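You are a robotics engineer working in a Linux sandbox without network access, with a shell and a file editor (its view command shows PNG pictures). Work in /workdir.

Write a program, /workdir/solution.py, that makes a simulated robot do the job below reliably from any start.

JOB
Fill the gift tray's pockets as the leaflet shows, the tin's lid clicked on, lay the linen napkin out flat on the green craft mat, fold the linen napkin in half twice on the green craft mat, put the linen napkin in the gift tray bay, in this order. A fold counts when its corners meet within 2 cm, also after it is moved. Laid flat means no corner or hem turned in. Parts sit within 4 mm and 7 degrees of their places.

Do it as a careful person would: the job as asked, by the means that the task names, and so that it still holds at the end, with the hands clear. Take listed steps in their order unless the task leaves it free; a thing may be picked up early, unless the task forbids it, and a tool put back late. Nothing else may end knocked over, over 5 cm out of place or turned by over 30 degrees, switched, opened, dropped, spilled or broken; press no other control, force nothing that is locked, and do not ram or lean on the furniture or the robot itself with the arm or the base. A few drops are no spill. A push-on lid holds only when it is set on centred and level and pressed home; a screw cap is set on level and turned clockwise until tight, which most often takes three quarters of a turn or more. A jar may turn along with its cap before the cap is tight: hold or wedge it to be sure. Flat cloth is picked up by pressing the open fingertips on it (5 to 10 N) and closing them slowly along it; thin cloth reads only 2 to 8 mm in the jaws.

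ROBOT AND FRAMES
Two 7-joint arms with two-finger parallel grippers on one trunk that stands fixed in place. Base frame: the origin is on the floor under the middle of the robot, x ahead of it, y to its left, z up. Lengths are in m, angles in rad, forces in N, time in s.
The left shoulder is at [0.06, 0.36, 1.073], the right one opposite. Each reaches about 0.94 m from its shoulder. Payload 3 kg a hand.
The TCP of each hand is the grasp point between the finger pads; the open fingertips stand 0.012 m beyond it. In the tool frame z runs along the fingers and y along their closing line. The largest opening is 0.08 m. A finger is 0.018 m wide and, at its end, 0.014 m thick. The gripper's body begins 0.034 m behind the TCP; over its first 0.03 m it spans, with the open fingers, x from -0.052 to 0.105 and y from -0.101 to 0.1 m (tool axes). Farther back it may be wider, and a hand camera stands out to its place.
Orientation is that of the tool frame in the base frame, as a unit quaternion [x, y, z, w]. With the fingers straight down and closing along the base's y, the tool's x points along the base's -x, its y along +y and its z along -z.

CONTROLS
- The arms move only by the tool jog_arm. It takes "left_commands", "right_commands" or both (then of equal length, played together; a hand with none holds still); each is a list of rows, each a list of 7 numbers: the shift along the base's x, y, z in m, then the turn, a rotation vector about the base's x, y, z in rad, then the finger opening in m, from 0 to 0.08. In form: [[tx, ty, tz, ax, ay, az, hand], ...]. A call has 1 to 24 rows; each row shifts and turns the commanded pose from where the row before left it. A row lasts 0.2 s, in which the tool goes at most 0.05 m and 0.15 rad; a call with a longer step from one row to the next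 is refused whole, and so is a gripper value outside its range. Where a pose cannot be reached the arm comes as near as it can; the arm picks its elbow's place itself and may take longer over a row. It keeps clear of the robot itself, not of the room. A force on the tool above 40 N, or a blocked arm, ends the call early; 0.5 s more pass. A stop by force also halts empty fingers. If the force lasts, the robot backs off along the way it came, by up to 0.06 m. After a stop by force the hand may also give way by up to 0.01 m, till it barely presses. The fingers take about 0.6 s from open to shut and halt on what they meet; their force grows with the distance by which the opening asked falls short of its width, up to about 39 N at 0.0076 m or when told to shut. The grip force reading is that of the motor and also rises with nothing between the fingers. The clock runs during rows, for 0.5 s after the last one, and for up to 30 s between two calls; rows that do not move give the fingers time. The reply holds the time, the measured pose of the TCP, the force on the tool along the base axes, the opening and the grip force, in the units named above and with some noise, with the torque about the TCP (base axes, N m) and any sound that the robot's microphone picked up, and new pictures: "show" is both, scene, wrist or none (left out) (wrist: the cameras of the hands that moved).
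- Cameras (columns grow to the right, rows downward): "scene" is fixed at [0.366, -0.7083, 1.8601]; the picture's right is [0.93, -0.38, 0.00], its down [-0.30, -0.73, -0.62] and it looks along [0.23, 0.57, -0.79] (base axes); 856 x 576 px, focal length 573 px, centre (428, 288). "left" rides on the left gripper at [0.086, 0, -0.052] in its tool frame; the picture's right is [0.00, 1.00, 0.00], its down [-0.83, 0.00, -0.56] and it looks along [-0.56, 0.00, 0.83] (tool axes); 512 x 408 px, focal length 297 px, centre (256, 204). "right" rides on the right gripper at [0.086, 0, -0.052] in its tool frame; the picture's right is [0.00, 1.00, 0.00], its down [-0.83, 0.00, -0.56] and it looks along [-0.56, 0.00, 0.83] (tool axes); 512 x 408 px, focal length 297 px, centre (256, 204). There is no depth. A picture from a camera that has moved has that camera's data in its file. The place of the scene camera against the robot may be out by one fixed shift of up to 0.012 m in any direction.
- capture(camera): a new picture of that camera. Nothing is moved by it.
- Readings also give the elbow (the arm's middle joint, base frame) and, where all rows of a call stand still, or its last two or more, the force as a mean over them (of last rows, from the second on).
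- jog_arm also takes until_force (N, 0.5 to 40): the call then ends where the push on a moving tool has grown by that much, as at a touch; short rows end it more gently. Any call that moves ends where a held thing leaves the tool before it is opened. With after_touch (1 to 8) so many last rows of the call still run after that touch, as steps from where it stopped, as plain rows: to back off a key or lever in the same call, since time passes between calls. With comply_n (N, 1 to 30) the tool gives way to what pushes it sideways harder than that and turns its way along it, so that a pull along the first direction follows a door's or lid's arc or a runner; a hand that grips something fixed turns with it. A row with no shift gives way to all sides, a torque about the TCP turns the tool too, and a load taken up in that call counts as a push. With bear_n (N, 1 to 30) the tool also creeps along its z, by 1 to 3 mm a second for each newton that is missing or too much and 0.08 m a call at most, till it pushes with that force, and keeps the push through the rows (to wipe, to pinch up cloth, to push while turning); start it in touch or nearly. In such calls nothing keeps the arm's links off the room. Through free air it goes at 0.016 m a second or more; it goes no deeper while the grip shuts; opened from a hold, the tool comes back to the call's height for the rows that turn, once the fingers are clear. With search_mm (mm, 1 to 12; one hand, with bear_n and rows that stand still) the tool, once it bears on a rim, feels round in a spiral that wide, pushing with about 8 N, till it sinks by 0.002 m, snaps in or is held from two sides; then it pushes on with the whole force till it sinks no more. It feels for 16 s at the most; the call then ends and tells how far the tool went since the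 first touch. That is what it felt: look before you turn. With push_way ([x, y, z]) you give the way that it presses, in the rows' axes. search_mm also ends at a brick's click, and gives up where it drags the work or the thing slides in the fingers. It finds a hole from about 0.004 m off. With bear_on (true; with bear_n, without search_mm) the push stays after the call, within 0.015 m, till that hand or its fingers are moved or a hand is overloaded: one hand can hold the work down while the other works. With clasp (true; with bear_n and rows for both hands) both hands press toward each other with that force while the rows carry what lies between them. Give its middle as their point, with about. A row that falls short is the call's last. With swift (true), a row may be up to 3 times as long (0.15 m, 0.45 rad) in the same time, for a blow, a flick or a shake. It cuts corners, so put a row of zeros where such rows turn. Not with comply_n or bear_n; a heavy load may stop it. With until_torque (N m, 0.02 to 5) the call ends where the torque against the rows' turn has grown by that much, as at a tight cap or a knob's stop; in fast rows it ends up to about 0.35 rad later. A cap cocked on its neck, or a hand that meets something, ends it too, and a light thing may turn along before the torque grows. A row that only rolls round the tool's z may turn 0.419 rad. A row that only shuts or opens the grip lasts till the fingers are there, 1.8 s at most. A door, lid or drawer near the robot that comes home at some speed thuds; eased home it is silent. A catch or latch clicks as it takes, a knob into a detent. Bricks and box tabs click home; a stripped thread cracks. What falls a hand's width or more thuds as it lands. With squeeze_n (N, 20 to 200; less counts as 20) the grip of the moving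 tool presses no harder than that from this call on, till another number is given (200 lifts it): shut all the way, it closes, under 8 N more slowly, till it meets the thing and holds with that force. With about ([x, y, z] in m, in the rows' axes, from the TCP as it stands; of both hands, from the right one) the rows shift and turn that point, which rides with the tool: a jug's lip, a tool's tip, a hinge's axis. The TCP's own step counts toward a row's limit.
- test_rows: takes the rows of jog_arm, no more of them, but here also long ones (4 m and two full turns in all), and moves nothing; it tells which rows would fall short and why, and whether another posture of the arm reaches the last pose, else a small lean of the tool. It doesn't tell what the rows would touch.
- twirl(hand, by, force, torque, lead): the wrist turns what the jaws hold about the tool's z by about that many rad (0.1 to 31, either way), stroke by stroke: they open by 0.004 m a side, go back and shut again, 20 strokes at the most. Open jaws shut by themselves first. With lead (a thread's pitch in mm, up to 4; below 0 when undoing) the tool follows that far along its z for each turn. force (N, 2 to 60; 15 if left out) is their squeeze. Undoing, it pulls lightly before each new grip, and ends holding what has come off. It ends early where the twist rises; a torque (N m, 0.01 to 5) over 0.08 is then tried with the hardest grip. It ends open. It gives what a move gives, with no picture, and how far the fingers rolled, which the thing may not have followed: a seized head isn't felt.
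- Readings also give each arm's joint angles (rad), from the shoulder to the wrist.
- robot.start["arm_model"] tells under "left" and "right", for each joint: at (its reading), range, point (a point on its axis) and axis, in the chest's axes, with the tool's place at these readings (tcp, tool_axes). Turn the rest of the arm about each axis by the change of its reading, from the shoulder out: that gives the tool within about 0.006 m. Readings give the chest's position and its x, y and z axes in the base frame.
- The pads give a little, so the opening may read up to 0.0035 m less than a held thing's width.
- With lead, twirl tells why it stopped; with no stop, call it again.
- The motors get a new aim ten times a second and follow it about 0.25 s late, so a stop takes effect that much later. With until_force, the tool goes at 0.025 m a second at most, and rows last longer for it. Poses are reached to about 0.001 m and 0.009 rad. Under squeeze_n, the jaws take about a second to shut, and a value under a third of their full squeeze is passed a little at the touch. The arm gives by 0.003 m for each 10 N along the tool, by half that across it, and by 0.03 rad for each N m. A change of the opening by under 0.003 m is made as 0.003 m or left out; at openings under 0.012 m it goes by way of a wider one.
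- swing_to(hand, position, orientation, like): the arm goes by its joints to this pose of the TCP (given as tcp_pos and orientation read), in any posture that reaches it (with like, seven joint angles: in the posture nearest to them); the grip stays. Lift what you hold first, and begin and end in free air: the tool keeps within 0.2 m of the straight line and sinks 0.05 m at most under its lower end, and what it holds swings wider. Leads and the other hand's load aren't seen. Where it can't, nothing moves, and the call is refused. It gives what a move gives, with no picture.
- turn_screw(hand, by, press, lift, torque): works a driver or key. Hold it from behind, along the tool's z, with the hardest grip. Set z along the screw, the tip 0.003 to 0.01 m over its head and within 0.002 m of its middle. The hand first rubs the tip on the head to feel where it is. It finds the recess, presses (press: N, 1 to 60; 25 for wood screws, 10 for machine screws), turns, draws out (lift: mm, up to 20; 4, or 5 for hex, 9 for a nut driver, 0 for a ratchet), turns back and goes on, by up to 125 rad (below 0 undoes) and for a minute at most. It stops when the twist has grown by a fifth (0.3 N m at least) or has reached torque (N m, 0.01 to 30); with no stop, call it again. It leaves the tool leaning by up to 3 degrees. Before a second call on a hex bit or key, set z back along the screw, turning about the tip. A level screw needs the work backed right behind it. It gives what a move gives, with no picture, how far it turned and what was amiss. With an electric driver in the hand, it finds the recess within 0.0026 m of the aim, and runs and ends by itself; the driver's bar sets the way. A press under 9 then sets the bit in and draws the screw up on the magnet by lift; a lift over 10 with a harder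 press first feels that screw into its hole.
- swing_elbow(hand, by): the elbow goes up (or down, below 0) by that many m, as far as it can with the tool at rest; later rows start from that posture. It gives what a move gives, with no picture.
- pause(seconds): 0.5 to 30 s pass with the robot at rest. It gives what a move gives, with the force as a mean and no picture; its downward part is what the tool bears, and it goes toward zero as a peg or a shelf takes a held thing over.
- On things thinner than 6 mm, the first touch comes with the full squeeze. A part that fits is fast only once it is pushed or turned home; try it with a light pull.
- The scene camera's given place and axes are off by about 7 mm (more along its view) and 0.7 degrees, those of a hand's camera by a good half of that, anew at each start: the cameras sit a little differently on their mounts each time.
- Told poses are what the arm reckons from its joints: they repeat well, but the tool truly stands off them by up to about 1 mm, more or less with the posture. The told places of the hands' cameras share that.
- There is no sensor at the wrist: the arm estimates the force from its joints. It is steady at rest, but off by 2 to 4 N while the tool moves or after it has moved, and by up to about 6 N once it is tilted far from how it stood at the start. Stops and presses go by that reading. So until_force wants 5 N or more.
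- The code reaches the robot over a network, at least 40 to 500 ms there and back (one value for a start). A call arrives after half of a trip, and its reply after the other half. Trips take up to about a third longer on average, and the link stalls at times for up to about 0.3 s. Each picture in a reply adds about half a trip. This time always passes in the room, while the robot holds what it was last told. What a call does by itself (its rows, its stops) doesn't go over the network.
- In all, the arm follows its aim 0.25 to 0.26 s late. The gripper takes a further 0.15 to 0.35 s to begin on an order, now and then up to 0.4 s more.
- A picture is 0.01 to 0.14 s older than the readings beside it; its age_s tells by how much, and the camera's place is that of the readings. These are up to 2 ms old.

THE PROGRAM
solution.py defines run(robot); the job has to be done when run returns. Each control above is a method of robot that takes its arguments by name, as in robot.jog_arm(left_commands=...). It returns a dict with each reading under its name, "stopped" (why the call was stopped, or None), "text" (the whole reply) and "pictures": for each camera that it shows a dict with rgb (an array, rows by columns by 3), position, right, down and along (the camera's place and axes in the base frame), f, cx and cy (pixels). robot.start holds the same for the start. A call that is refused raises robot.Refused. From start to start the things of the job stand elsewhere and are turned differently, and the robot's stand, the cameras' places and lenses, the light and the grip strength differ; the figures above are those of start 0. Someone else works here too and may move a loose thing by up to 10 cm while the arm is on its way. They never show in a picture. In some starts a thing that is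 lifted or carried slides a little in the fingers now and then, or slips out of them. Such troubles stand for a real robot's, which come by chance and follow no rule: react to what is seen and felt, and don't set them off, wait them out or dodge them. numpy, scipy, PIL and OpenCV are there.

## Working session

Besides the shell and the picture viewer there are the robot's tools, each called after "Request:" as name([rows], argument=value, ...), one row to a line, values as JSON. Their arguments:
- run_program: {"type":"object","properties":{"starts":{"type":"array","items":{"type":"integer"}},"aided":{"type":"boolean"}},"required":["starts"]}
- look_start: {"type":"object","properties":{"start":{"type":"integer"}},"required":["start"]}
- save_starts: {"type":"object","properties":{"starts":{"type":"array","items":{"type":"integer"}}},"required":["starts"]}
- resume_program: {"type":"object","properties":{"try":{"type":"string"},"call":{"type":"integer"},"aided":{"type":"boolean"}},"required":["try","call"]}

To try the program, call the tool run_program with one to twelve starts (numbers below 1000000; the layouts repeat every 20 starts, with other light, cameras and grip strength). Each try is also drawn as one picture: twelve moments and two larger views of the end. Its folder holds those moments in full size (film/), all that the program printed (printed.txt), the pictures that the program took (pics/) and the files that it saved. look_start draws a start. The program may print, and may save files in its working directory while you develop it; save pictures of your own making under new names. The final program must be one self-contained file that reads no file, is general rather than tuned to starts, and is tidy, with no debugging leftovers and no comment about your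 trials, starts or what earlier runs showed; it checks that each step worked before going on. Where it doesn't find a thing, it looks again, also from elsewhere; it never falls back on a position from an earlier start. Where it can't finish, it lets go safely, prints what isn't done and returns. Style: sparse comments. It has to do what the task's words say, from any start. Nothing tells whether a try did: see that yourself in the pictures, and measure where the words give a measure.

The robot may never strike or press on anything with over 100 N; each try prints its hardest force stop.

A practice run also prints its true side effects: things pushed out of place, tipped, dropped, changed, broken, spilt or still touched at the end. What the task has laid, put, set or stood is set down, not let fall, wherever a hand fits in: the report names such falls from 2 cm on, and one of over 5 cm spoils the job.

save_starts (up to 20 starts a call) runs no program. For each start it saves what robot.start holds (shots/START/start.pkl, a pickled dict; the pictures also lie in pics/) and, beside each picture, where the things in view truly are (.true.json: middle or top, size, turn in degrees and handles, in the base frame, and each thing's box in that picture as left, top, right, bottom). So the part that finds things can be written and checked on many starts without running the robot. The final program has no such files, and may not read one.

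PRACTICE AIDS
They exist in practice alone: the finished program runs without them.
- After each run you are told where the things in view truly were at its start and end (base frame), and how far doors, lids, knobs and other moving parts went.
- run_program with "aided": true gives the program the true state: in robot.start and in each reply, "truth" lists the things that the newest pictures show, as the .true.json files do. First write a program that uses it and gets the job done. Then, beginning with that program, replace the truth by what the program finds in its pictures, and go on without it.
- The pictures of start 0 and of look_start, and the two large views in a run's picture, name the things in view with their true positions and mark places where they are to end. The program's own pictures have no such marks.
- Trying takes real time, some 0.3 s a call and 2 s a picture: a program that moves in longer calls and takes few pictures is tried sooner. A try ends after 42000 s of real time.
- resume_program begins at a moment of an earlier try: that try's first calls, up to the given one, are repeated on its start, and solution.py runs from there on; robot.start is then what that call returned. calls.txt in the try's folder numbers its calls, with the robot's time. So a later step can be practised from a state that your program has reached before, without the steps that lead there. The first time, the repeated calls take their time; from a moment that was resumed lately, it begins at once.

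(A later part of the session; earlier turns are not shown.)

Request:
run_program(starts=[5,12,7,6,1,2,0,3,8,10,13,15], aided=true)

```text
start 5: the program ran to its end; ended at 45 s after 26 calls; force stops 0; side effects: none; picture: runs/004_start5/film.png
truly, at the start (base frame, m): votive cup middle [0.483, -0.305, 0.757], turned 3.0 degrees; candle tin middle [0.415, -0.437, 0.76], turned 149.0 degrees; sealed scent vial middle [0.609, -0.315, 0.771], turned -116.0 degrees; matchbox middle [0.604, -0.382, 0.758], turned -148.0 degrees; votive candle middle [0.589, -0.201, 0.765], turned 43.0 degrees; tin lid middle [0.332, -0.335, 0.746], turned -162.0 degrees; linen napkin middle [0.626, -0.015, 0.762], its own corners [[0.581, -0.112, 0.745], [0.69, -0.056, 0.741], [0.689, -0.035, 0.75], [0.529, 0.05, 0.756]], 22% lying open; green craft mat top [0.535, 0.4, 0.742], turned -90.0 degrees; gift tray bay top [0.415, -0.043, 0.745], turned -90.0 degrees; wooden gift tray middle [0.415, -0.08, 0.754], turned -90.0 degrees; gift set leaflet middle [0.776, -0.26, 0.883], turned -90.0 degrees
truly, at the end (base frame, m): votive cup middle [0.483, -0.305, 0.757], turned 3.0 degrees; candle tin middle [0.415, -0.437, 0.76], turned 149.0 degrees; sealed scent vial middle [0.609, -0.315, 0.771], turned -116.0 degrees; matchbox middle [0.604, -0.382, 0.758], turned -148.0 degrees; votive candle middle [0.589, -0.201, 0.765], turned 43.0 degrees; tin lid middle [0.332, -0.335, 0.746], turned -162.0 degrees; linen napkin middle [0.629, 0.164, 0.758], its own corners [[0.605, 0.094, 0.743], [0.72, 0.098, 0.741], [0.637, 0.071, 0.74], [0.613, 0.358, 0.743]], 26% lying open; green craft mat top [0.535, 0.4, 0.742], turned -90.0 degrees; gift tray bay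 top [0.415, -0.043, 0.745], turned -90.0 degrees; wooden gift tray middle [0.415, -0.08, 0.754], turned -90.0 degrees
op 0.85 {}
t29.2 w265 r [0.607, -0.0891, 0.7552] F[0.8, 2.2, 4.6] g0.0032 8.8N 
   nap [[0.602, -0.096, 0.769], [0.686, -0.06, 0.746], [0.669, -0.042, 0.756], [0.532, 0.154, 0.829]] open 0.29 top 0.85 {}
t33.8 w315 l [0.6449, 0.4199, 1.1706] F[-0.9, -4.3, -1.0] g0.0019 37.9N r [0.6368, 0.1195, 1.1441] F[1.3, 2.7, -0.6] g0.0038 10.9N 
   off right 0.0408 0.012 [0.651, 0.93, 0.143, 0.449, -0.108, 1.772, 0.723]
   nap [[0.603, 0.143, 1.053], [0.698, 0.074, 1.063], [0.701, 0.321, 0.935], [0.631, 0.435, 1.163]] open 0.23 top 1.187 {}
   nap [[0.611, 0.142, 1.052], [0.7, 0.079, 1.062], [0.691, 0.323, 0.935], [0.631, 0.435, 1.163]] open 0.22 top 1.187 {}
   nap [[0.61, 0.142, 1.052], [0.693, 0.072, 1.062], [0.706, 0.32, 0.936], [0.631, 0.435, 1.163]] open 0.23 top 1.187 {}
t36.3 w342 l [0.6456, 0.431, 1.1706] F[0.3, -5.1, -1.1] g0.0019 37.7N stopped in row 3 (left hand): the force on the tool changed by as much as was asked; the commanded pose now lies on the row's line, as far along as the tool got
   off left 0.079 0.002 [-0.175, 0.086, 0.056, 1.705, 0.002, 1.353, -0.124]
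   nap [[0.608, 0.151, 1.054], [0.7, 0.091, 1.059], [0.704, 0.323, 0.941], [0.632, 0.446, 1.163]] open 0.22 top 1.187 {}
   nap [[0.613, 0.151, 1.054], [0.702, 0.092, 1.059], [0.708, 0.323, 0.942], [0.632, 0.446, 1.163]] open 0.23 top 1.187 {}
t38.0 w361 l [0.6449, 0.4266, 1.135] F[-0.8, -2.7, -0.2] g0.0019 37.7N r [0.638, 0.1283, 1.1279] F[0.5, 0.7, -0.7] g0.0027 37.9N 
   off left 0.5062 0.005 [-0.171, 0.087, 0.059, 1.794, -0.002, 1.26, -0.112]
   off right 0.4967 0.002 [0.663, 0.972, 0.134, 0.417, -0.101, 1.761, 0.73]
   nap [[0.607, 0.141, 1.033], [0.705, 0.099, 1.043], [0.699, 0.316, 0.906], [0.631, 0.441, 1.128]] open 0.23 top 1.151 {}
   nap [[0.607, 0.141, 1.034], [0.704, 0.103, 1.042], [0.697, 0.316, 0.906], [0.631, 0.441, 1.128]] open 0.22 top 1.151 {}
t44.5 w393 l [0.3215, 0.4203, 0.8797] F[-0.9, 0.8, -0.7] g0.0397 0.1N r [0.3214, 0.147, 0.8786] F[0.3, 0.8, 0.2] g0.0397 0.0N stopped in row 12 (left hand): the arm was blocked (arm near the other arm); the commanded pose is now the measured one
   off left 0.3369 0.593 [-1.112, -0.909, 1.265, 3.033, 1.192, 0.948, -0.988]
   off right 0.4044 0.003 [0.967, 0.349, 0.126, 2.149, -0.051, 0.648, 1.134]
   nap [[0.605, 0.094, 0.743], [0.72, 0.098, 0.741], [0.637, 0.071, 0.74], [0.613, 0.358, 0.743]] open 0.26 top 0.803 {}
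   nap [[0.605, 0.094, 0.743], [0.72, 0.098, 0.741], [0.637, 0.071, 0.74], [0.613, 0.358, 0.743]] open 0.26 top 0.803 {}

start 12: the program ran to its end; ended at 32 s after 26 calls; force stops 0; side effects: none; picture: runs/004_start12/film.png
truly, at the start (base frame, m): votive cup middle [0.615, -0.387, 0.757], turned 175.0 degrees; candle tin middle [0.465, -0.332, 0.76], turned -68.0 degrees; sealed scent vial middle [0.626, -0.306, 0.771], turned 48.0 degrees; matchbox middle [0.388, -0.43, 0.758], turned 153.0 degrees; votive candle middle [0.582, -0.183, 0.765], turned 57.0 degrees; tin lid middle [0.34, -0.334, 0.746], turned 102.0 degrees; linen napkin middle [0.626, -0.015, 0.762], its own corners [[0.581, -0.112, 0.745], [0.69, -0.056, 0.741], [0.689, -0.035, 0.75], [0.529, 0.05, 0.756]], 22% lying open; green craft mat top [0.535, 0.4, 0.742], turned -90.0 degrees; gift tray bay top [0.415, -0.043, 0.745], turned -90.0 degrees; gift set leaflet middle [0.776, -0.26, 0.883], turned -90.0 degrees; wooden gift tray middle [0.415, -0.08, 0.754], turned -90.0 degrees; blue flower glass middle [0.605, -0.575, 0.77], turned -90.0 degrees; blue flower glass middle [0.515, -0.575, 0.77], turned -90.0 degrees
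truly, at the end (base frame, m): votive cup middle [0.615, -0.387, 0.757], turned 175.0 degrees; sealed scent vial middle [0.626, -0.306, 0.771], turned 48.0 degrees; votive candle middle [0.594, -0.241, 0.765], turned 55.0 degrees; linen napkin middle [0.647, 0.309, 0.753], its own corners [[0.557, 0.249, 0.754], [0.686, 0.119, 0.743], [0.631, 0.426, 0.743], [0.636, 0.503, 0.743]], 33% lying open; green craft mat top [0.535, 0.4, 0.742], turned -90.0 degrees; gift tray bay top [0.415, -0.043, 0.745], turned -90.0 degrees; wooden gift tray middle [0.415, -0.08, 0.754], turned -90.0 degrees; folded yellow t-shirt middle [0.41, 0.807, 0.75], turned -91.0 degrees; folded yellow t-shirt middle [0.411, 0.815, 0.771], turned -89.0 degrees
 
   nap [[0.598, -0.111, 0.755], [0.688, -0.059, 0.742], [0.746, 0.056, 0.762], [0.536, 0.15, 0.836]] open 0.38 top 0.839 {}
t16.9 w132 r [0.6114, -0.0923, 0.7549] F[0.7, -1.2, 4.8] g0.0025 22.2N 
   nap [[0.603, -0.11, 0.754], [0.688, -0.068, 0.744], [0.748, 0.058, 0.759], [0.536, 0.15, 0.836]] open 0.38 top 0.839 {}
t21.4 w191 l [0.6451, 0.4209, 1.1687] F[-2.5, -1.4, 1.4] g0.0016 31.3N r [0.6381, 0.118, 1.1437] F[-0.5, -1.5, -1.4] g0.0025 21.8N 
   off right 0.042 0.008 [0.63, 0.916, 0.199, 0.478, -0.155, 1.759, 0.728]
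   nap [[0.618, 0.133, 1.033], [0.694, 0.09, 1.079], [0.702, 0.299, 0.904], [0.631, 0.434, 1.164]] open 0.21 top 1.173 {}
   nap [[0.619, 0.132, 1.032], [0.693, 0.09, 1.079], [0.715, 0.297, 0.908], [0.631, 0.434, 1.164]] open 0.22 top 1.173 {}
   nap [[0.618, 0.132, 1.033], [0.694, 0.091, 1.08], [0.714, 0.298, 0.908], [0.631, 0.434, 1.164]] open 0.22 top 1.173 {}
t24.6 w240 l [0.6449, 0.4579, 1.1683] F[-1.5, -5.0, 0.3] g0.0016 31.0N stopped in row 5 (left hand): the force on the tool changed by as much as was asked; the commanded pose now lies on the row's line, as far along as the tool got
   off left 0.0521 0.0 [-0.206, 0.093, 0.04, 1.703, 0.007, 1.342, -0.168]
   nap [[0.612, 0.161, 1.05], [0.689, 0.089, 1.08], [0.647, 0.317, 0.908], [0.631, 0.47, 1.163]] open 0.18 top 1.172 {}
   nap [[0.621, 0.159, 1.049], [0.689, 0.089, 1.08], [0.644, 0.317, 0.908], [0.631, 0.47, 1.163]] open 0.18 top 1.172 {}
t26.1 w259 l [0.6455, 0.4537, 1.1355] F[-1.1, -2.5, 0.1] g0.0016 31.0N r [0.6392, 0.1277, 1.1284] F[1.9, -1.6, -1.5] g0.0025 22.1N 
   off left 0.5069 0.002 [-0.202, 0.096, 0.044, 1.78, 0.003, 1.258, -0.159]
   off right 0.4979 0.002 [0.646, 0.922, 0.168, 0.511, -0.129, 1.719, 0.735]
   nap [[0.612, 0.152, 1.026], [0.691, 0.101, 1.062], [0.642, 0.305, 0.878], [0.631, 0.466, 1.13]] open 0.19 top 1.139 {}
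   nap [[0.606, 0.152, 1.027], [0.696, 0.102, 1.063], [0.638, 0.305, 0.877], [0.631, 0.466, 1.129]] open 0.19 top 1.139 {}
t31.2 w279 l [0.3232, 0.4487, 0.8798] F[-1.1, -1.7, 2.8] g0.0397 0.1N r [0.3164, 0.1473, 0.8748] F[0.3, -2.3, -1.3] g0.0405 0.2N 
   off left 0.3452 0.601 [0.463, -0.675, -1.108, 3.033, -0.993, 0.719, 0.316]
   off right 0.4057 0.002 [0.874, 0.36, 0.227, 2.152, -0.122, 0.644, 1.19]
   nap [[0.557, 0.249, 0.754], [0.686, 0.119, 0.743], [0.631, 0.426, 0.743], [0.636, 0.503, 0.743]] open 0.33 top 0.782 {}
   nap [[0.557, 0.249, 0.754], [0.686, 0.119, 0.743], [0.631, 0.426, 0.743], [0.636, 0.503, 0.743]] open 0.33 top 0.782 {}

start 7: the program ran to its end; ended at 45 s after 26 calls; force stops 0; side effects: none; picture: runs/004_start7/film.png
truly, at the start (base frame, m): votive cup middle [0.58, -0.196, 0.757], turned -76.0 degrees; candle tin middle [0.498, -0.309, 0.76], turned -106.0 degrees; sealed scent vial middle [0.362, -0.294, 0.771], turned -53.0 degrees; matchbox middle [0.283, -0.301, 0.758], turned -31.0 degrees; votive candle middle [0.628, -0.358, 0.765], turned 90.0 degrees; tin lid middle [0.347, -0.407, 0.746], turned 134.0 degrees; linen napkin middle [0.626, -0.014, 0.762], its own corners [[0.582, -0.112, 0.745], [0.69, -0.056, 0.741], [0.689, -0.035, 0.75], [0.529, 0.051, 0.756]], 22% lying open; green craft mat top [0.535, 0.4, 0.742], turned -90.0 degrees; gift tray bay top [0.415, -0.043, 0.745], turned -90.0 degrees; gift set leaflet middle [0.776, -0.26, 0.883], turned -90.0 degrees; wooden gift tray middle [0.415, -0.08, 0.754], turned -90.0 degrees; blue flower glass middle [0.605, -0.575, 0.77], turned -90.0 degrees; blue flower glass middle [0.515, -0.575, 0.77], turned -90.0 degrees
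truly, at the end (base frame, m): votive cup middle [0.58, -0.196, 0.757], turned -76.0 degrees; candle tin middle [0.498, -0.309, 0.76], turned -106.0 degrees; sealed scent vial middle [0.362, -0.294, 0.771], turned -53.0 degrees; matchbox middle [0.283, -0.301, 0.758], turned -31.0 degrees; votive candle middle [0.628, -0.358, 0.765], turned 90.0 degrees; tin lid middle [0.347, -0.407, 0.746], turned 134.0 degrees; linen napkin middle [0.656, 0.307, 0.752], its own corners [[0.576, 0.236, 0.743], [0.655, 0.116, 0.743], [0.708, 0.354, 0.743], [0.635, 0.515, 0.76]], 35% lying open; green craft mat top [0.535, 0.4, 0.742], turned -90.0 degrees; gift tray bay top [0.415, -0.043, 0.745], turned -90.0 degrees; wooden gift tray middle [0.415, -0.08, 0.754], turned -90.0 degrees; folded yellow t-shirt middle [0.411, 0.815, 0.771], turned -89.0 degrees
0.0, -0.5, 1.4] g0.0111 1.5N stopped in row 3 (right hand): the held thing left the tool; the commanded pose is now the measured one
   nap [[0.572, -0.116, 0.745], [0.681, -0.078, 0.741], [0.753, 0.078, 0.742], [0.522, 0.161, 0.815]] open 0.38 top 0.831 {}
t28.4 w279 l [0.6304, 0.3874, 1.1483] F[0.0, -1.7, 0.1] g0.002 33.2N r [0.6387, 0.1182, 1.1461] F[2.5, 1.2, 0.1] g0.0024 32.8N 
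   off left 0.0418 0.002 [-0.091, 0.028, 0.042, 1.834, 0.0, 1.276, -0.049]
   off right 0.0403 0.002 [0.63, 0.909, 0.201, 0.487, -0.161, 1.751, 0.724]
   nap [[0.616, 0.122, 1.02], [0.668, 0.1, 1.058], [0.676, 0.222, 0.92], [0.599, 0.393, 1.133]] open 0.16 top 1.161 {}
   nap [[0.614, 0.123, 1.02], [0.668, 0.1, 1.057], [0.677, 0.222, 0.92], [0.599, 0.393, 1.133]] open 0.17 top 1.161 {}
   nap [[0.613, 0.124, 1.02], [0.668, 0.1, 1.057], [0.677, 0.223, 0.921], [0.599, 0.393, 1.133]] open 0.17 top 1.161 {}
t33.7 w334 l [0.636, 0.4351, 1.1567] F[-0.1, -3.9, 0.9] g0.0023 32.7N stopped in row 6 (left hand): the force on the tool changed by as much as was asked; the commanded pose now lies on the row's line, as far along as the tool got
   off left 0.0766 0.004 [-0.133, 0.056, 0.002, 1.777, 0.003, 1.306, -0.133]
   nap [[0.609, 0.161, 1.024], [0.664, 0.102, 1.057], [0.664, 0.251, 0.931], [0.605, 0.442, 1.142]] open 0.19 top 1.161 {}
   nap [[0.608, 0.161, 1.024], [0.664, 0.102, 1.057], [0.665, 0.251, 0.931], [0.605, 0.442, 1.142]] open 0.19 top 1.161 {}
t36.1 w354 l [0.6403, 0.4311, 1.1301] F[1.1, -0.6, 1.1] g0.0021 33.0N r [0.6385, 0.1277, 1.1309] F[1.4, 1.1, 0.0] g0.0024 32.7N 
   off left 0.4994 0.006 [-0.127, 0.075, 0.005, 1.824, 0.0, 1.237, -0.122]
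   off right 0.4993 0.003 [0.646, 0.963, 0.197, 0.429, -0.162, 1.754, 0.726]
   nap [[0.61, 0.154, 1.004], [0.666, 0.101, 1.044], [0.672, 0.242, 0.906], [0.609, 0.436, 1.114]] open 0.19 top 1.145 {}
   nap [[0.61, 0.154, 1.004], [0.665, 0.101, 1.044], [0.672, 0.242, 0.906], [0.608, 0.436, 1.114]] open 0.19 top 1.145 {}
t43.7 w393 l [0.3171, 0.4259, 0.8734] F[0.5, 1.6, 0.9] g0.0401 0.2N r [0.3093, 0.1486, 0.8676] F[0.5, 0.3, -0.7] g0.0404 0.0N 
   off left 0.3458 0.597 [-1.173, -0.995, 1.344, 3.035, 1.283, 1.021, -1.052]
   off right 0.4091 0.002 [0.801, 0.377, 0.311, 2.162, -0.188, 0.623, 1.239]
   nap [[0.576, 0.236, 0.743], [0.655, 0.116, 0.743], [0.708, 0.354, 0.743], [0.635, 0.515, 0.76]] open 0.35 top 0.777 {}
   nap [[0.576, 0.236, 0.743], [0.655, 0.116, 0.743], [0.708, 0.354, 0.743], [0.635, 0.515, 0.76]] open 0.35 top 0.777 {}

start 6: the program ran to its end; ended at 39 s after 26 calls; force stops 0; side effects: none; picture: runs/004_start6/film.png
truly, at the start (base frame, m): votive cup middle [0.606, -0.3, 0.757], turned 101.0 degrees; candle tin middle [0.448, -0.435, 0.76], turned -23.0 degrees; sealed scent vial middle [0.37, -0.523, 0.771], turned -58.0 degrees; matchbox middle [0.588, -0.438, 0.758], turned 23.0 degrees; votive candle middle [0.346, -0.327, 0.765], turned 159.0 degrees; tin lid middle [0.326, -0.438, 0.746], turned -118.0 degrees; linen napkin middle [0.626, -0.064, 0.762], its own corners [[0.582, -0.162, 0.745], [0.69, -0.106, 0.741], [0.689, -0.085, 0.75], [0.529, 0.001, 0.756]], 22% lying open; green craft mat top [0.535, 0.35, 0.742], turned -90.0 degrees; gift tray bay top [0.415, -0.093, 0.745], turned -90.0 degrees; wooden gift tray middle [0.415, -0.13, 0.754], turned -90.0 degrees; gift set leaflet middle [0.776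, -0.31, 0.883], turned -90.0 degrees; blue flower glass middle [0.515, -0.625, 0.77], turned -90.0 degrees; blue flower glass middle [0.605, -0.625, 0.77], turned -90.0 degrees
truly, at the end (base frame, m): votive cup middle [0.606, -0.3, 0.757], turned 101.0 degrees; candle tin middle [0.448, -0.435, 0.76], turned -23.0 degrees; sealed scent vial middle [0.37, -0.523, 0.771], turned -58.0 degrees; matchbox middle [0.588, -0.438, 0.758], turned 23.0 degrees; votive candle middle [0.346, -0.327, 0.765], turned 159.0 degrees; tin lid middle [0.326, -0.438, 0.746], turned -118.0 degrees; linen napkin middle [0.348, 0.213, 0.749], its own corners [[0.294, 0.17, 0.743], [0.361, 0.056, 0.741], [0.536, 0.263, 0.744], [0.273, 0.427, 0.745]], 56% lying open; green craft mat top [0.535, 0.35, 0.742], turned -90.0 degrees; gift tray bay top [0.415, -0.093, 0.745], turned -90.0 degrees; wooden gift tray middle [0.415, -0.13, 0.754], turned -90.0 degrees; folded yellow t-shirt middle [0.41, 0.757, 0.75], turned -91.0 degrees; folded yellow t-shirt middle [0.411, 0.765, 0.771], turned -89.0 degrees
8, 0.741], [0.744, 0.001, 0.767], [0.536, 0.101, 0.834]] open 0.37 top 0.837 {}
t15.6 w116 r [0.6088, -0.1385, 0.7553] F[-2.5, -0.1, 11.2] g0.0352 0.3N 
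   nap [[0.591, -0.168, 0.743], [0.686, -0.116, 0.741], [0.742, 0.003, 0.771], [0.536, 0.1, 0.835]] open 0.37 top 0.837 {}
t17.8 w143 r [0.6091, -0.1386, 0.7554] F[-0.2, -0.3, 11.7] g0.0023 26.5N 
   nap [[0.602, -0.172, 0.742], [0.682, -0.124, 0.741], [0.742, 0.003, 0.771], [0.536, 0.099, 0.835]] open 0.36 top 0.837 {}
t23.1 w234 l [0.6452, 0.3698, 1.1697] F[-0.7, 0.6, -0.9] g0.0016 26.7N r [0.6423, 0.0984, 1.1648] F[1.7, 0.9, 2.4] g0.0023 26.7N 
   off right 0.0061 0.009 [0.599, 0.892, 0.222, 0.466, -0.168, 1.796, 0.703]
   nap [[0.576, 0.097, 1.045], [0.664, 0.069, 1.085], [0.699, 0.217, 0.932], [0.631, 0.385, 1.167]] open 0.23 top 1.182 {}
   nap [[0.575, 0.098, 1.046], [0.664, 0.069, 1.084], [0.695, 0.217, 0.931], [0.631, 0.385, 1.167]] open 0.23 top 1.182 {}
   nap [[0.577, 0.097, 1.045], [0.664, 0.069, 1.085], [0.695, 0.217, 0.932], [0.631, 0.385, 1.167]] open 0.23 top 1.182 {}
t27.8 w287 l [0.6453, 0.4479, 1.1695] F[1.3, -2.0, -0.9] g0.0016 27.4N stopped in row 10 (left hand): the force on the tool changed by as much as was asked; the commanded pose now lies on the row's line, as far along as the tool got
   off left 0.0121 0.002 [-0.112, 0.094, -0.04, 1.696, 0.007, 1.356, -0.154]
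   nap [[0.589, 0.163, 1.061], [0.657, 0.082, 1.08], [0.654, 0.255, 0.956], [0.631, 0.461, 1.163]] open 0.2 top 1.182 {}
   nap [[0.587, 0.162, 1.061], [0.656, 0.083, 1.08], [0.669, 0.256, 0.956], [0.631, 0.46, 1.163]] open 0.2 top 1.183 {}
t33.0 w350 l [0.3053, 0.4385, 0.7607] F[1.2, -2.0, 1.1] g0.0016 27.1N r [0.305, 0.0999, 0.7595] F[0.5, 2.0, 1.9] g0.0023 27.6N 
   nap [[0.295, 0.173, 0.742], [0.358, 0.068, 0.743], [0.528, 0.273, 0.745], [0.291, 0.452, 0.754]] open 0.52 top 0.782 {}
   nap [[0.295, 0.173, 0.742], [0.358, 0.068, 0.743], [0.528, 0.273, 0.745], [0.292, 0.452, 0.754]] open 0.52 top 0.782 {}
t38.2 w379 l [0.3158, 0.4189, 0.8797] F[0.0, 1.3, -0.7] g0.0798 0.0N r [0.2995, 0.0216, 0.8719] F[-0.3, 0.0, 3.0] g0.0403 0.0N 
   off left 0.3581 0.525 [-1.201, 0.171, 1.075, 2.574, 2.85, -0.574, -3.016]
   off right 0.2871 0.0 [0.518, 0.103, 0.475, 2.566, -0.077, 0.487, 1.063]
   nap [[0.294, 0.17, 0.743], [0.361, 0.056, 0.741], [0.536, 0.263, 0.744], [0.273, 0.427, 0.745]] open 0.56 top 0.783 {}
   nap [[0.294, 0.17, 0.743], [0.361, 0.056, 0.741], [0.536, 0.263, 0.744], [0.273, 0.427, 0.745]] open 0.56 top 0.783 {}

start 1: the program ran to its end; ended at 55 s after 26 calls; force stops 0; side effects: none; picture: runs/004_start1/film.png
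truly, at the start (base frame, m): votive cup middle [0.532, -0.449, 0.757], turned 90.0 degrees; candle tin middle [0.453, -0.51, 0.76], turned 160.0 degrees; sealed scent vial middle [0.615, -0.415, 0.771], turned -29.0 degrees; matchbox middle [0.431, -0.372, 0.758], turned -137.0 degrees; votive candle middle [0.598, -0.321, 0.765], turned -151.0 degrees; tin lid middle [0.345, -0.414, 0.746], turned -131.0 degrees; linen napkin middle [0.626, -0.115, 0.762], its own corners [[0.581, -0.212, 0.745], [0.69, -0.156, 0.741], [0.689, -0.135, 0.75], [0.529, -0.05, 0.756]], 22% lying open; green craft mat top [0.535, 0.3, 0.742], turned -90.0 degrees; gift tray bay top [0.415, -0.143, 0.745], turned -90.0 degrees; wooden gift tray middle [0.415, -0.18, 0.754], turned -90.0 degrees; gift set leaflet middle [0.777, -0.363, 0.883], turned -90.0 degrees
truly, at the end (base frame, m): votive cup middle [0.532, -0.449, 0.757], turned 90.0 degrees; candle tin middle [0.453, -0.51, 0.76], turned 160.0 degrees; sealed scent vial middle [0.615, -0.415, 0.771], turned -29.0 degrees; matchbox middle [0.431, -0.372, 0.758], turned -137.0 degrees; votive candle middle [0.598, -0.321, 0.765], turned -151.0 degrees; tin lid middle [0.345, -0.414, 0.746], turned -131.0 degrees; linen napkin middle [0.357, 0.154, 0.749], its own corners [[0.368, 0.06, 0.743], [0.389, 0.063, 0.749], [0.555, 0.166, 0.743], [0.289, 0.349, 0.753]], 54% lying open; green craft mat top [0.535, 0.3, 0.742], turned -90.0 degrees; gift tray bay top [0.415, -0.143, 0.745], turned -90.0 degrees; wooden gift tray middle [0.415, -0.18, 0.754], turned -90.0 degrees
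 0.751], [0.523, 0.035, 0.853]] open 0.28 top 0.858 {}
   nap [[0.592, -0.202, 0.77], [0.684, -0.144, 0.741], [0.643, -0.104, 0.751], [0.523, 0.035, 0.853]] open 0.28 top 0.858 {}
t23.7 w192 r [0.6051, -0.1873, 0.7539] F[-0.9, 0.0, 6.7] g0.07 0.0N 
   nap [[0.589, -0.204, 0.77], [0.685, -0.145, 0.741], [0.643, -0.104, 0.751], [0.523, 0.036, 0.853]] open 0.27 top 0.858 {}
t32.6 w281 r [0.6054, -0.1869, 0.7545] F[2.1, 1.1, 6.1] g0.0064 5.2N 
   nap [[0.595, -0.201, 0.779], [0.688, -0.151, 0.741], [0.64, -0.118, 0.753], [0.523, 0.035, 0.853]] open 0.27 top 0.858 {}
t37.4 w327 l [0.6455, 0.3187, 1.1711] F[-0.6, 0.5, 0.5] g0.0024 38.0N r [0.6433, 0.0492, 1.1671] F[1.2, 1.4, -0.2] g0.0032 38.1N 
   nap [[0.626, 0.061, 1.07], [0.708, 0.076, 1.109], [0.69, 0.201, 0.936], [0.637, 0.319, 1.19]] open 0.17 top 1.194 {}
   nap [[0.627, 0.061, 1.069], [0.708, 0.076, 1.109], [0.686, 0.202, 0.935], [0.637, 0.319, 1.189]] open 0.16 top 1.194 {}
   nap [[0.627, 0.061, 1.07], [0.708, 0.076, 1.109], [0.684, 0.202, 0.935], [0.637, 0.319, 1.19]] open 0.16 top 1.194 {}
t41.6 w372 l [0.6458, 0.3411, 1.1693] F[0.1, 0.5, 2.0] g0.0024 37.6N stopped in row 4 (left hand): the force on the tool changed by as much as was asked; the commanded pose now lies on the row's line, as far along as the tool got
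   off left 0.0689 0.004 [0.021, 0.075, 0.012, 1.719, 0.002, 1.351, 0.033]
   nap [[0.638, 0.068, 1.069], [0.709, 0.078, 1.11], [0.688, 0.203, 0.933], [0.639, 0.339, 1.189]] open 0.2 top 1.193 {}
   nap [[0.635, 0.068, 1.069], [0.708, 0.078, 1.109], [0.687, 0.203, 0.933], [0.639, 0.339, 1.189]] open 0.2 top 1.193 {}
t48.1 w449 l [0.3047, 0.3304, 0.7605] F[0.3, 1.6, 3.0] g0.0024 38.2N r [0.3048, 0.0498, 0.7604] F[1.8, 0.5, 1.3] g0.0028 37.9N 
   nap [[0.37, 0.059, 0.743], [0.391, 0.073, 0.759], [0.55, 0.165, 0.743], [0.299, 0.33, 0.779]] open 0.5 top 0.784 {}
   nap [[0.37, 0.059, 0.743], [0.391, 0.073, 0.759], [0.55, 0.165, 0.743], [0.299, 0.33, 0.779]] open 0.5 top 0.784 {}
t53.2 w490 l [0.317, 0.3175, 0.8806] F[0.1, 2.3, 0.8] g0.08 0.0N r [0.2994, -0.0164, 0.8715] F[0.3, 2.5, -0.5] g0.0396 0.1N 
   off left 0.3385 0.523 [-0.937, 0.192, 1.187, 2.58, 2.847, -0.576, -2.641]
   off right 0.2516 0.003 [0.658, 0.019, 0.302, 2.669, -0.014, 0.459, 0.972]
   nap [[0.368, 0.06, 0.743], [0.389, 0.063, 0.749], [0.555, 0.166, 0.743], [0.289, 0.349, 0.753]] open 0.54 top 0.783 {}
   nap [[0.368, 0.06, 0.743], [0.389, 0.063, 0.749], [0.555, 0.166, 0.743], [0.289, 0.349, 0.753]] open 0.54 top 0.783 {}

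start 2: the program ran to its end; ended at 45 s after 26 calls; force stops 0; side effects: none; picture: runs/004_start2/film.png
truly, at the start (base frame, m): votive cup middle [0.596, -0.469, 0.757], turned -145.0 degrees; candle tin middle [0.437, -0.406, 0.76], turned 97.0 degrees; sealed scent vial middle [0.311, -0.513, 0.771], turned 58.0 degrees; matchbox middle [0.507, -0.496, 0.758], turned 152.0 degrees; votive candle middle [0.589, -0.272, 0.765], turned -72.0 degrees; tin lid middle [0.293, -0.398, 0.746], turned 37.0 degrees; linen napkin middle [0.626, -0.114, 0.762], its own corners [[0.582, -0.212, 0.745], [0.69, -0.156, 0.741], [0.689, -0.135, 0.75], [0.529, -0.049, 0.756]], 22% lying open; green craft mat top [0.535, 0.3, 0.742], turned -90.0 degrees; gift tray bay top [0.415, -0.143, 0.745], turned -90.0 degrees; wooden gift tray middle [0.415, -0.18, 0.754], turned -90.0 degrees; gift set leaflet middle [0.776, -0.36, 0.883], turned -90.0 degrees; blue flower glass middle [0.515, -0.675, 0.77], turned -90.0 degrees
truly, at the end (base frame, m): votive cup middle [0.596, -0.469, 0.757], turned -145.0 degrees; candle tin middle [0.437, -0.406, 0.76], turned 97.0 degrees; sealed scent vial middle [0.311, -0.513, 0.771], turned 58.0 degrees; matchbox middle [0.507, -0.496, 0.758], turned 152.0 degrees; votive candle middle [0.589, -0.272, 0.765], turned -72.0 degrees; tin lid middle [0.293, -0.398, 0.746], turned 37.0 degrees; linen napkin middle [0.346, 0.179, 0.744], its own corners [[0.237, 0.106, 0.666], [0.34, -0.028, 0.741], [0.553, 0.226, 0.743], [0.277, 0.385, 0.743]], 70% lying open; green craft mat top [0.535, 0.3, 0.742], turned -90.0 degrees; gift tray bay top [0.415, -0.143, 0.745], turned -90.0 degrees; wooden gift tray middle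 [0.415, -0.18, 0.754], turned -90.0 degrees; folded yellow t-shirt middle [0.41, 0.707, 0.75], turned -91.0 degrees; folded yellow t-shirt middle [0.411, 0.715, 0.771], turned -89.0 degrees
, -0.145, 0.741], [0.672, -0.125, 0.752], [0.534, 0.051, 0.825]] open 0.29 top 0.848 {}
t21.4 w167 r [0.5984, -0.1851, 0.7554] F[-2.8, 1.2, 8.3] g0.0502 0.6N 
   nap [[0.571, -0.209, 0.747], [0.684, -0.144, 0.741], [0.671, -0.123, 0.744], [0.534, 0.051, 0.825]] open 0.29 top 0.848 {}
t24.7 w221 r [0.5987, -0.1846, 0.7559] F[1.5, 0.9, 8.7] g0.0026 34.0N 
   nap [[0.576, -0.209, 0.74], [0.676, -0.152, 0.741], [0.673, -0.122, 0.743], [0.534, 0.051, 0.825]] open 0.28 top 0.848 {}
t29.7 w282 l [0.6458, 0.3185, 1.1694] F[0.3, 0.9, -0.7] g0.0019 33.6N r [0.6436, 0.0485, 1.1651] F[-0.5, 0.8, 0.7] g0.0022 33.8N 
   off right 0.0053 0.006 [0.433, 0.576, 0.284, 1.025, -0.148, 1.555, 0.677]
   nap [[0.59, 0.06, 1.042], [0.686, 0.017, 1.095], [0.704, 0.203, 0.938], [0.633, 0.332, 1.16]] open 0.26 top 1.185 {}
   nap [[0.591, 0.06, 1.042], [0.686, 0.017, 1.095], [0.701, 0.203, 0.938], [0.633, 0.332, 1.16]] open 0.26 top 1.184 {}
   nap [[0.59, 0.06, 1.042], [0.686, 0.017, 1.095], [0.706, 0.202, 0.939], [0.633, 0.332, 1.16]] open 0.26 top 1.184 {}
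t33.7 w331 l [0.6447, 0.3763, 1.1698] F[-1.0, -2.3, 0.8] g0.0019 33.6N stopped in row 8 (left hand): the force on the tool changed by as much as was asked; the commanded pose now lies on the row's line, as far along as the tool got
   off left 0.0337 0.003 [-0.023, 0.07, -0.005, 1.726, 0.003, 1.347, -0.035]
   nap [[0.578, 0.104, 1.063], [0.682, 0.024, 1.089], [0.679, 0.23, 0.953], [0.632, 0.39, 1.161]] open 0.26 top 1.185 {}
   nap [[0.579, 0.107, 1.064], [0.682, 0.025, 1.089], [0.684, 0.23, 0.954], [0.632, 0.39, 1.161]] open 0.26 top 1.185 {}
t39.7 w405 l [0.3056, 0.3669, 0.7593] F[-1.5, -1.2, 1.1] g0.0019 34.0N r [0.3055, 0.0495, 0.7595] F[-1.2, 1.1, 1.6] g0.0022 33.5N 
   nap [[0.231, 0.105, 0.679], [0.341, -0.023, 0.741], [0.55, 0.225, 0.743], [0.293, 0.381, 0.75]] open 0.68 top 0.781 {}
   nap [[0.231, 0.105, 0.679], [0.341, -0.023, 0.741], [0.55, 0.225, 0.743], [0.293, 0.381, 0.75]] open 0.68 top 0.781 {}
t44.4 w434 l [0.3159, 0.3501, 0.8811] F[-0.2, -1.6, 0.3] g0.0797 0.1N r [0.2992, -0.0155, 0.8724] F[-0.4, -0.3, 0.3] g0.0403 0.0N 
   off left 0.3497 0.527 [-1.093, 0.176, 1.218, 2.595, 2.855, -0.571, -2.768]
   off right 0.2522 0.0 [0.567, 0.017, 0.394, 2.67, -0.005, 0.449, 0.969]
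   nap [[0.237, 0.106, 0.666], [0.34, -0.028, 0.741], [0.553, 0.226, 0.743], [0.277, 0.385, 0.743]] open 0.7 top 0.78 {}
   nap [[0.237, 0.106, 0.666], [0.34, -0.028, 0.741], [0.553, 0.226, 0.743], [0.277, 0.385, 0.743]] open 0.7 top 0.78 {}

start 0: the program ran to its end; ended at 27 s after 21 calls; force stops 0; side effects: none; picture: runs/004_start0/film.png
truly, at the start (base frame, m): votive cup middle [0.508, -0.338, 0.757], turned 92.0 degrees; candle tin middle [0.596, -0.443, 0.76], turned -38.0 degrees; sealed scent vial middle [0.672, -0.404, 0.771], turned 170.0 degrees; matchbox middle [0.62, -0.319, 0.758], turned -134.0 degrees; votive candle middle [0.746, -0.225, 0.765], turned -175.0 degrees; tin lid middle [0.479, -0.434, 0.746], turned 150.0 degrees; linen napkin middle [0.776, -0.015, 0.762], its own corners [[0.731, -0.112, 0.745], [0.84, -0.056, 0.741], [0.839, -0.035, 0.75], [0.679, 0.05, 0.756]], 22% lying open; green craft mat top [0.685, 0.4, 0.742], turned -90.0 degrees; gift tray bay top [0.565, -0.043, 0.745], turned -90.0 degrees; blue flower glass middle [0.635, -0.66, 0.77], turned -90.0 degrees; centring bar middle [0.65, -0.81, 0.747], turned -90.0 degrees; centring bar middle [0.65, -0.87, 0.747], turned -90.0 degrees; blue flower glass middle [0.665, -0.575, 0.77], turned -90.0 degrees; blue flower glass middle [0.725, -0.655, 0.77], turned -90.0 degrees; centring bar middle [0.65, -0.93, 0.747], turned -90.0 degrees; centring bar middle [0.65, -0.99, 0.747], turned -90.0 degrees
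truly, at the end (base frame, m): votive cup middle [0.508, -0.338, 0.757], turned 92.0 degrees; candle tin middle [0.596, -0.443, 0.76], turned -38.0 degrees; sealed scent vial middle [0.672, -0.404, 0.771], turned 170.0 degrees; matchbox middle [0.62, -0.319, 0.758], turned -134.0 degrees; votive candle middle [0.746, -0.225, 0.765], turned -175.0 degrees; tin lid middle [0.479, -0.434, 0.746], turned 150.0 degrees; linen napkin middle [0.776, -0.015, 0.762], its own corners [[0.731, -0.112, 0.745], [0.84, -0.056, 0.741], [0.839, -0.035, 0.75], [0.679, 0.05, 0.756]], 22% lying open; green craft mat top [0.685, 0.4, 0.742], turned -90.0 degrees; gift tray bay top [0.565, -0.043, 0.745], turned -90.0 degrees; blue flower glass middle [0.665, -0.575, 0.77], turned -90.0 degrees; blue flower glass middle [0.755, -0.575, 0.77], turned -90.0 degrees; gift set leaflet middle [0.926, -0.26, 0.883], turned -90.0 degrees; blue flower glass middle [0.815, -0.655, 0.77], turned -90.0 degrees; wooden gift tray middle [0.565, -0.08, 0.754], turned -90.0 degrees
layout 0
t3.9 w9 l [0.45, 0.4505, 1.0993] F[-0.1, 0.0, -2.0] g0.08 0.0N r [0.5289, -0.2214, 1.1923] F[0.5, -0.1, 1.4] g0.08 0.0N 
   nap [[0.731, -0.112, 0.745], [0.84, -0.056, 0.741], [0.839, -0.035, 0.75], [0.679, 0.05, 0.756]] open 0.22 top 0.808 {}
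   nap [[0.731, -0.112, 0.745], [0.84, -0.056, 0.741], [0.839, -0.035, 0.75], [0.679, 0.05, 0.756]] open 0.22 top 0.808 {}
t6.9 w20 r [0.627, -0.1872, 0.9099] F[0.1, -0.6, 1.1] g0.08 0.0N 
   nap [[0.731, -0.112, 0.745], [0.84, -0.056, 0.741], [0.839, -0.035, 0.75], [0.679, 0.05, 0.756]] open 0.22 top 0.808 {}
t10.6 w29 r [0.5745, -0.1626, 0.8655] F[-0.8, 0.7, 2.7] g0.08 0.1N 
   nap [[0.731, -0.112, 0.745], [0.84, -0.056, 0.741], [0.839, -0.035, 0.75], [0.679, 0.05, 0.756]] open 0.22 top 0.808 {}
t15.7 w41 r [0.5918, -0.2042, 0.8677] F[0.3, -1.3, -0.1] g0.08 0.2N 
   nap [[0.731, -0.112, 0.745], [0.84, -0.056, 0.741], [0.839, -0.035, 0.75], [0.679, 0.05, 0.756]] open 0.22 top 0.808 {}
t18.4 w48 r [0.5082, -0.3386, 0.8594] F[-1.1, -0.4, 0.7] g0.08 0.0N 
   nap [[0.731, -0.112, 0.745], [0.84, -0.056, 0.741], [0.839, -0.035, 0.75], [0.679, 0.05, 0.756]] open 0.22 top 0.808 {}
t19.9 w52 r [0.5956, -0.4441, 0.8605] F[0.4, 0.4, -1.1] g0.08 0.1N 
   nap [[0.731, -0.112, 0.745], [0.84, -0.056, 0.741], [0.839, -0.035, 0.75], [0.679, 0.05, 0.756]] open 0.22 top 0.808 {}
t21.4 w57 r [0.4789, -0.4337, 0.8592] F[-0.8, 1.1, 0.1] g0.08 0.1N 
   nap [[0.731, -0.112, 0.745], [0.84, -0.056, 0.741], [0.839, -0.035, 0.75], [0.679, 0.05, 0.756]] open 0.22 top 0.808 {}
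t23.9 w66 r [0.7459, -0.224, 0.8598] F[-1.7, -1.4, 1.9] g0.08 0.1N 
   nap [[0.731, -0.112, 0.745], [0.84, -0.056, 0.741], [0.839, -0.035, 0.75], [0.679, 0.05, 0.756]] open 0.22 top 0.808 {}
t25.7 w71 r [0.6199, -0.3201, 0.8599] F[-0.8, -0.1, 1.0] g0.08 0.0N 
   nap [[0.731, -0.112, 0.745], [0.84, -0.056, 0.741], [0.839, -0.035, 0.75], [0.679, 0.05, 0.756]] open 0.22 top 0.808 {}
t27.0 w76 r [0.6722, -0.4037, 0.8602] F[-0.3, 0.4, 1.7] g0.08 0.0N 
   nap [[0.731, -0.112, 0.745], [0.84, -0.056, 0.741], [0.839, -0.035, 0.75], [0.679, 0.05, 0.756]] open 0.22 top 0.808 {}

start 3: the program ran to its end; ended at 22 s after 21 calls; force stops 0; side effects: none; picture: runs/004_start3/film.png
truly, at the start (base frame, m): votive cup middle [0.761, -0.034, 0.757], turned -99.0 degrees; candle tin middle [0.593, -0.197, 0.76], turned -96.0 degrees; sealed scent vial middle [0.505, -0.171, 0.771], turned -41.0 degrees; matchbox middle [0.493, -0.279, 0.758], turned -96.0 degrees; votive candle middle [0.679, -0.232, 0.765], turned -35.0 degrees; tin lid middle [0.436, -0.179, 0.746], turned 97.0 degrees; linen napkin middle [0.776, 0.136, 0.762], its own corners [[0.732, 0.038, 0.745], [0.84, 0.094, 0.741], [0.839, 0.115, 0.75], [0.679, 0.201, 0.756]], 22% lying open; green craft mat top [0.685, 0.55, 0.742], turned -90.0 degrees; gift tray bay top [0.565, 0.107, 0.745], turned -90.0 degrees; wooden gift tray middle [0.565, 0.07, 0.754], turned -90.0 degrees
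truly, at the end (base frame, m): votive cup middle [0.761, -0.034, 0.757], turned -99.0 degrees; candle tin middle [0.593, -0.197, 0.76], turned -96.0 degrees; sealed scent vial middle [0.505, -0.171, 0.771], turned -41.0 degrees; matchbox middle [0.493, -0.279, 0.758], turned -96.0 degrees; votive candle middle [0.679, -0.232, 0.765], turned -35.0 degrees; tin lid middle [0.436, -0.179, 0.746], turned 97.0 degrees; linen napkin middle [0.776, 0.136, 0.762], its own corners [[0.732, 0.038, 0.745], [0.84, 0.094, 0.741], [0.839, 0.115, 0.75], [0.679, 0.201, 0.756]], 22% lying open; green craft mat top [0.685, 0.55, 0.742], turned -90.0 degrees; gift tray bay top [0.565, 0.107, 0.745], turned -90.0 degrees; wooden gift tray middle [0.565, 0.07, 0.754], turned -90.0 degrees; blue flower glass middle [0.665, -0.425, 0.77], turned -90.0 degrees; blue flower glass middle [0.755, -0.425, 0.77], turned -90.0 degrees; blue flower glass middle [0.635, -0.51, 0.77], turned -90.0 degrees; blue flower glass middle [0.725, -0.505, 0.77], turned -90.0 degrees; gift set leaflet middle [0.926, -0.11, 0.883], turned -90.0 degrees
layout 3
t1.9 w7 l [0.4499, 0.4492, 1.1002] F[0.5, -0.4, 1.3] g0.0799 0.0N r [0.5285, -0.2203, 1.1921] F[-0.2, 1.0, -1.6] g0.0799 0.1N 
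   nap [[0.732, 0.038, 0.745], [0.84, 0.094, 0.741], [0.839, 0.115, 0.75], [0.679, 0.201, 0.756]] open 0.22 top 0.808 {}
   nap [[0.732, 0.038, 0.745], [0.84, 0.094, 0.741], [0.839, 0.115, 0.75], [0.679, 0.201, 0.756]] open 0.22 top 0.808 {}
t4.3 w13 r [0.6268, -0.0374, 0.9082] F[-0.2, 1.3, 0.5] g0.0799 0.2N 
   nap [[0.732, 0.038, 0.745], [0.84, 0.094, 0.741], [0.839, 0.115, 0.75], [0.679, 0.201, 0.756]] open 0.22 top 0.808 {}
t7.2 w21 r [0.5753, -0.0127, 0.8671] F[-1.2, 1.5, -1.7] g0.0799 0.0N 
   nap [[0.732, 0.038, 0.745], [0.84, 0.094, 0.741], [0.839, 0.115, 0.75], [0.679, 0.201, 0.756]] open 0.22 top 0.808 {}
t11.5 w36 r [0.5936, -0.0567, 0.8669] F[-0.9, 0.8, -0.6] g0.0799 0.0N 
   nap [[0.732, 0.038, 0.745], [0.84, 0.094, 0.741], [0.839, 0.115, 0.75], [0.679, 0.201, 0.756]] open 0.22 top 0.808 {}
t14.0 w43 r [0.7605, -0.0339, 0.8596] F[-1.6, 1.8, -0.8] g0.0799 0.1N 
   nap [[0.732, 0.038, 0.745], [0.84, 0.094, 0.741], [0.839, 0.115, 0.75], [0.679, 0.201, 0.756]] open 0.22 top 0.808 {}
t15.9 w48 r [0.5924, -0.1968, 0.8603] F[-0.2, 0.5, -0.7] g0.0799 0.0N 
   nap [[0.732, 0.038, 0.745], [0.84, 0.094, 0.741], [0.839, 0.115, 0.75], [0.679, 0.201, 0.756]] open 0.22 top 0.808 {}
t17.4 w52 r [0.4365, -0.1794, 0.8606] F[-0.5, 0.7, -1.9] g0.0799 0.1N 
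   nap [[0.732, 0.038, 0.745], [0.84, 0.094, 0.741], [0.839, 0.115, 0.75], [0.679, 0.201, 0.756]] open 0.22 top 0.808 {}
t19.2 w56 r [0.6792, -0.2322, 0.8599] F[-1.2, 0.1, -0.6] g0.0799 0.0N 
   nap [[0.732, 0.038, 0.745], [0.84, 0.094, 0.741], [0.839, 0.115, 0.75], [0.679, 0.201, 0.756]] open 0.22 top 0.808 {}
t20.9 w60 r [0.4928, -0.2786, 0.8598] F[-0.6, 1.9, -2.6] g0.0799 0.0N 
   nap [[0.732, 0.038, 0.745], [0.84, 0.094, 0.741], [0.839, 0.115, 0.75], [0.679, 0.201, 0.756]] open 0.22 top 0.808 {}
t22.2 w64 r [0.5053, -0.1708, 0.8598] F[-0.2, 0.5, -1.3] g0.0799 0.0N 
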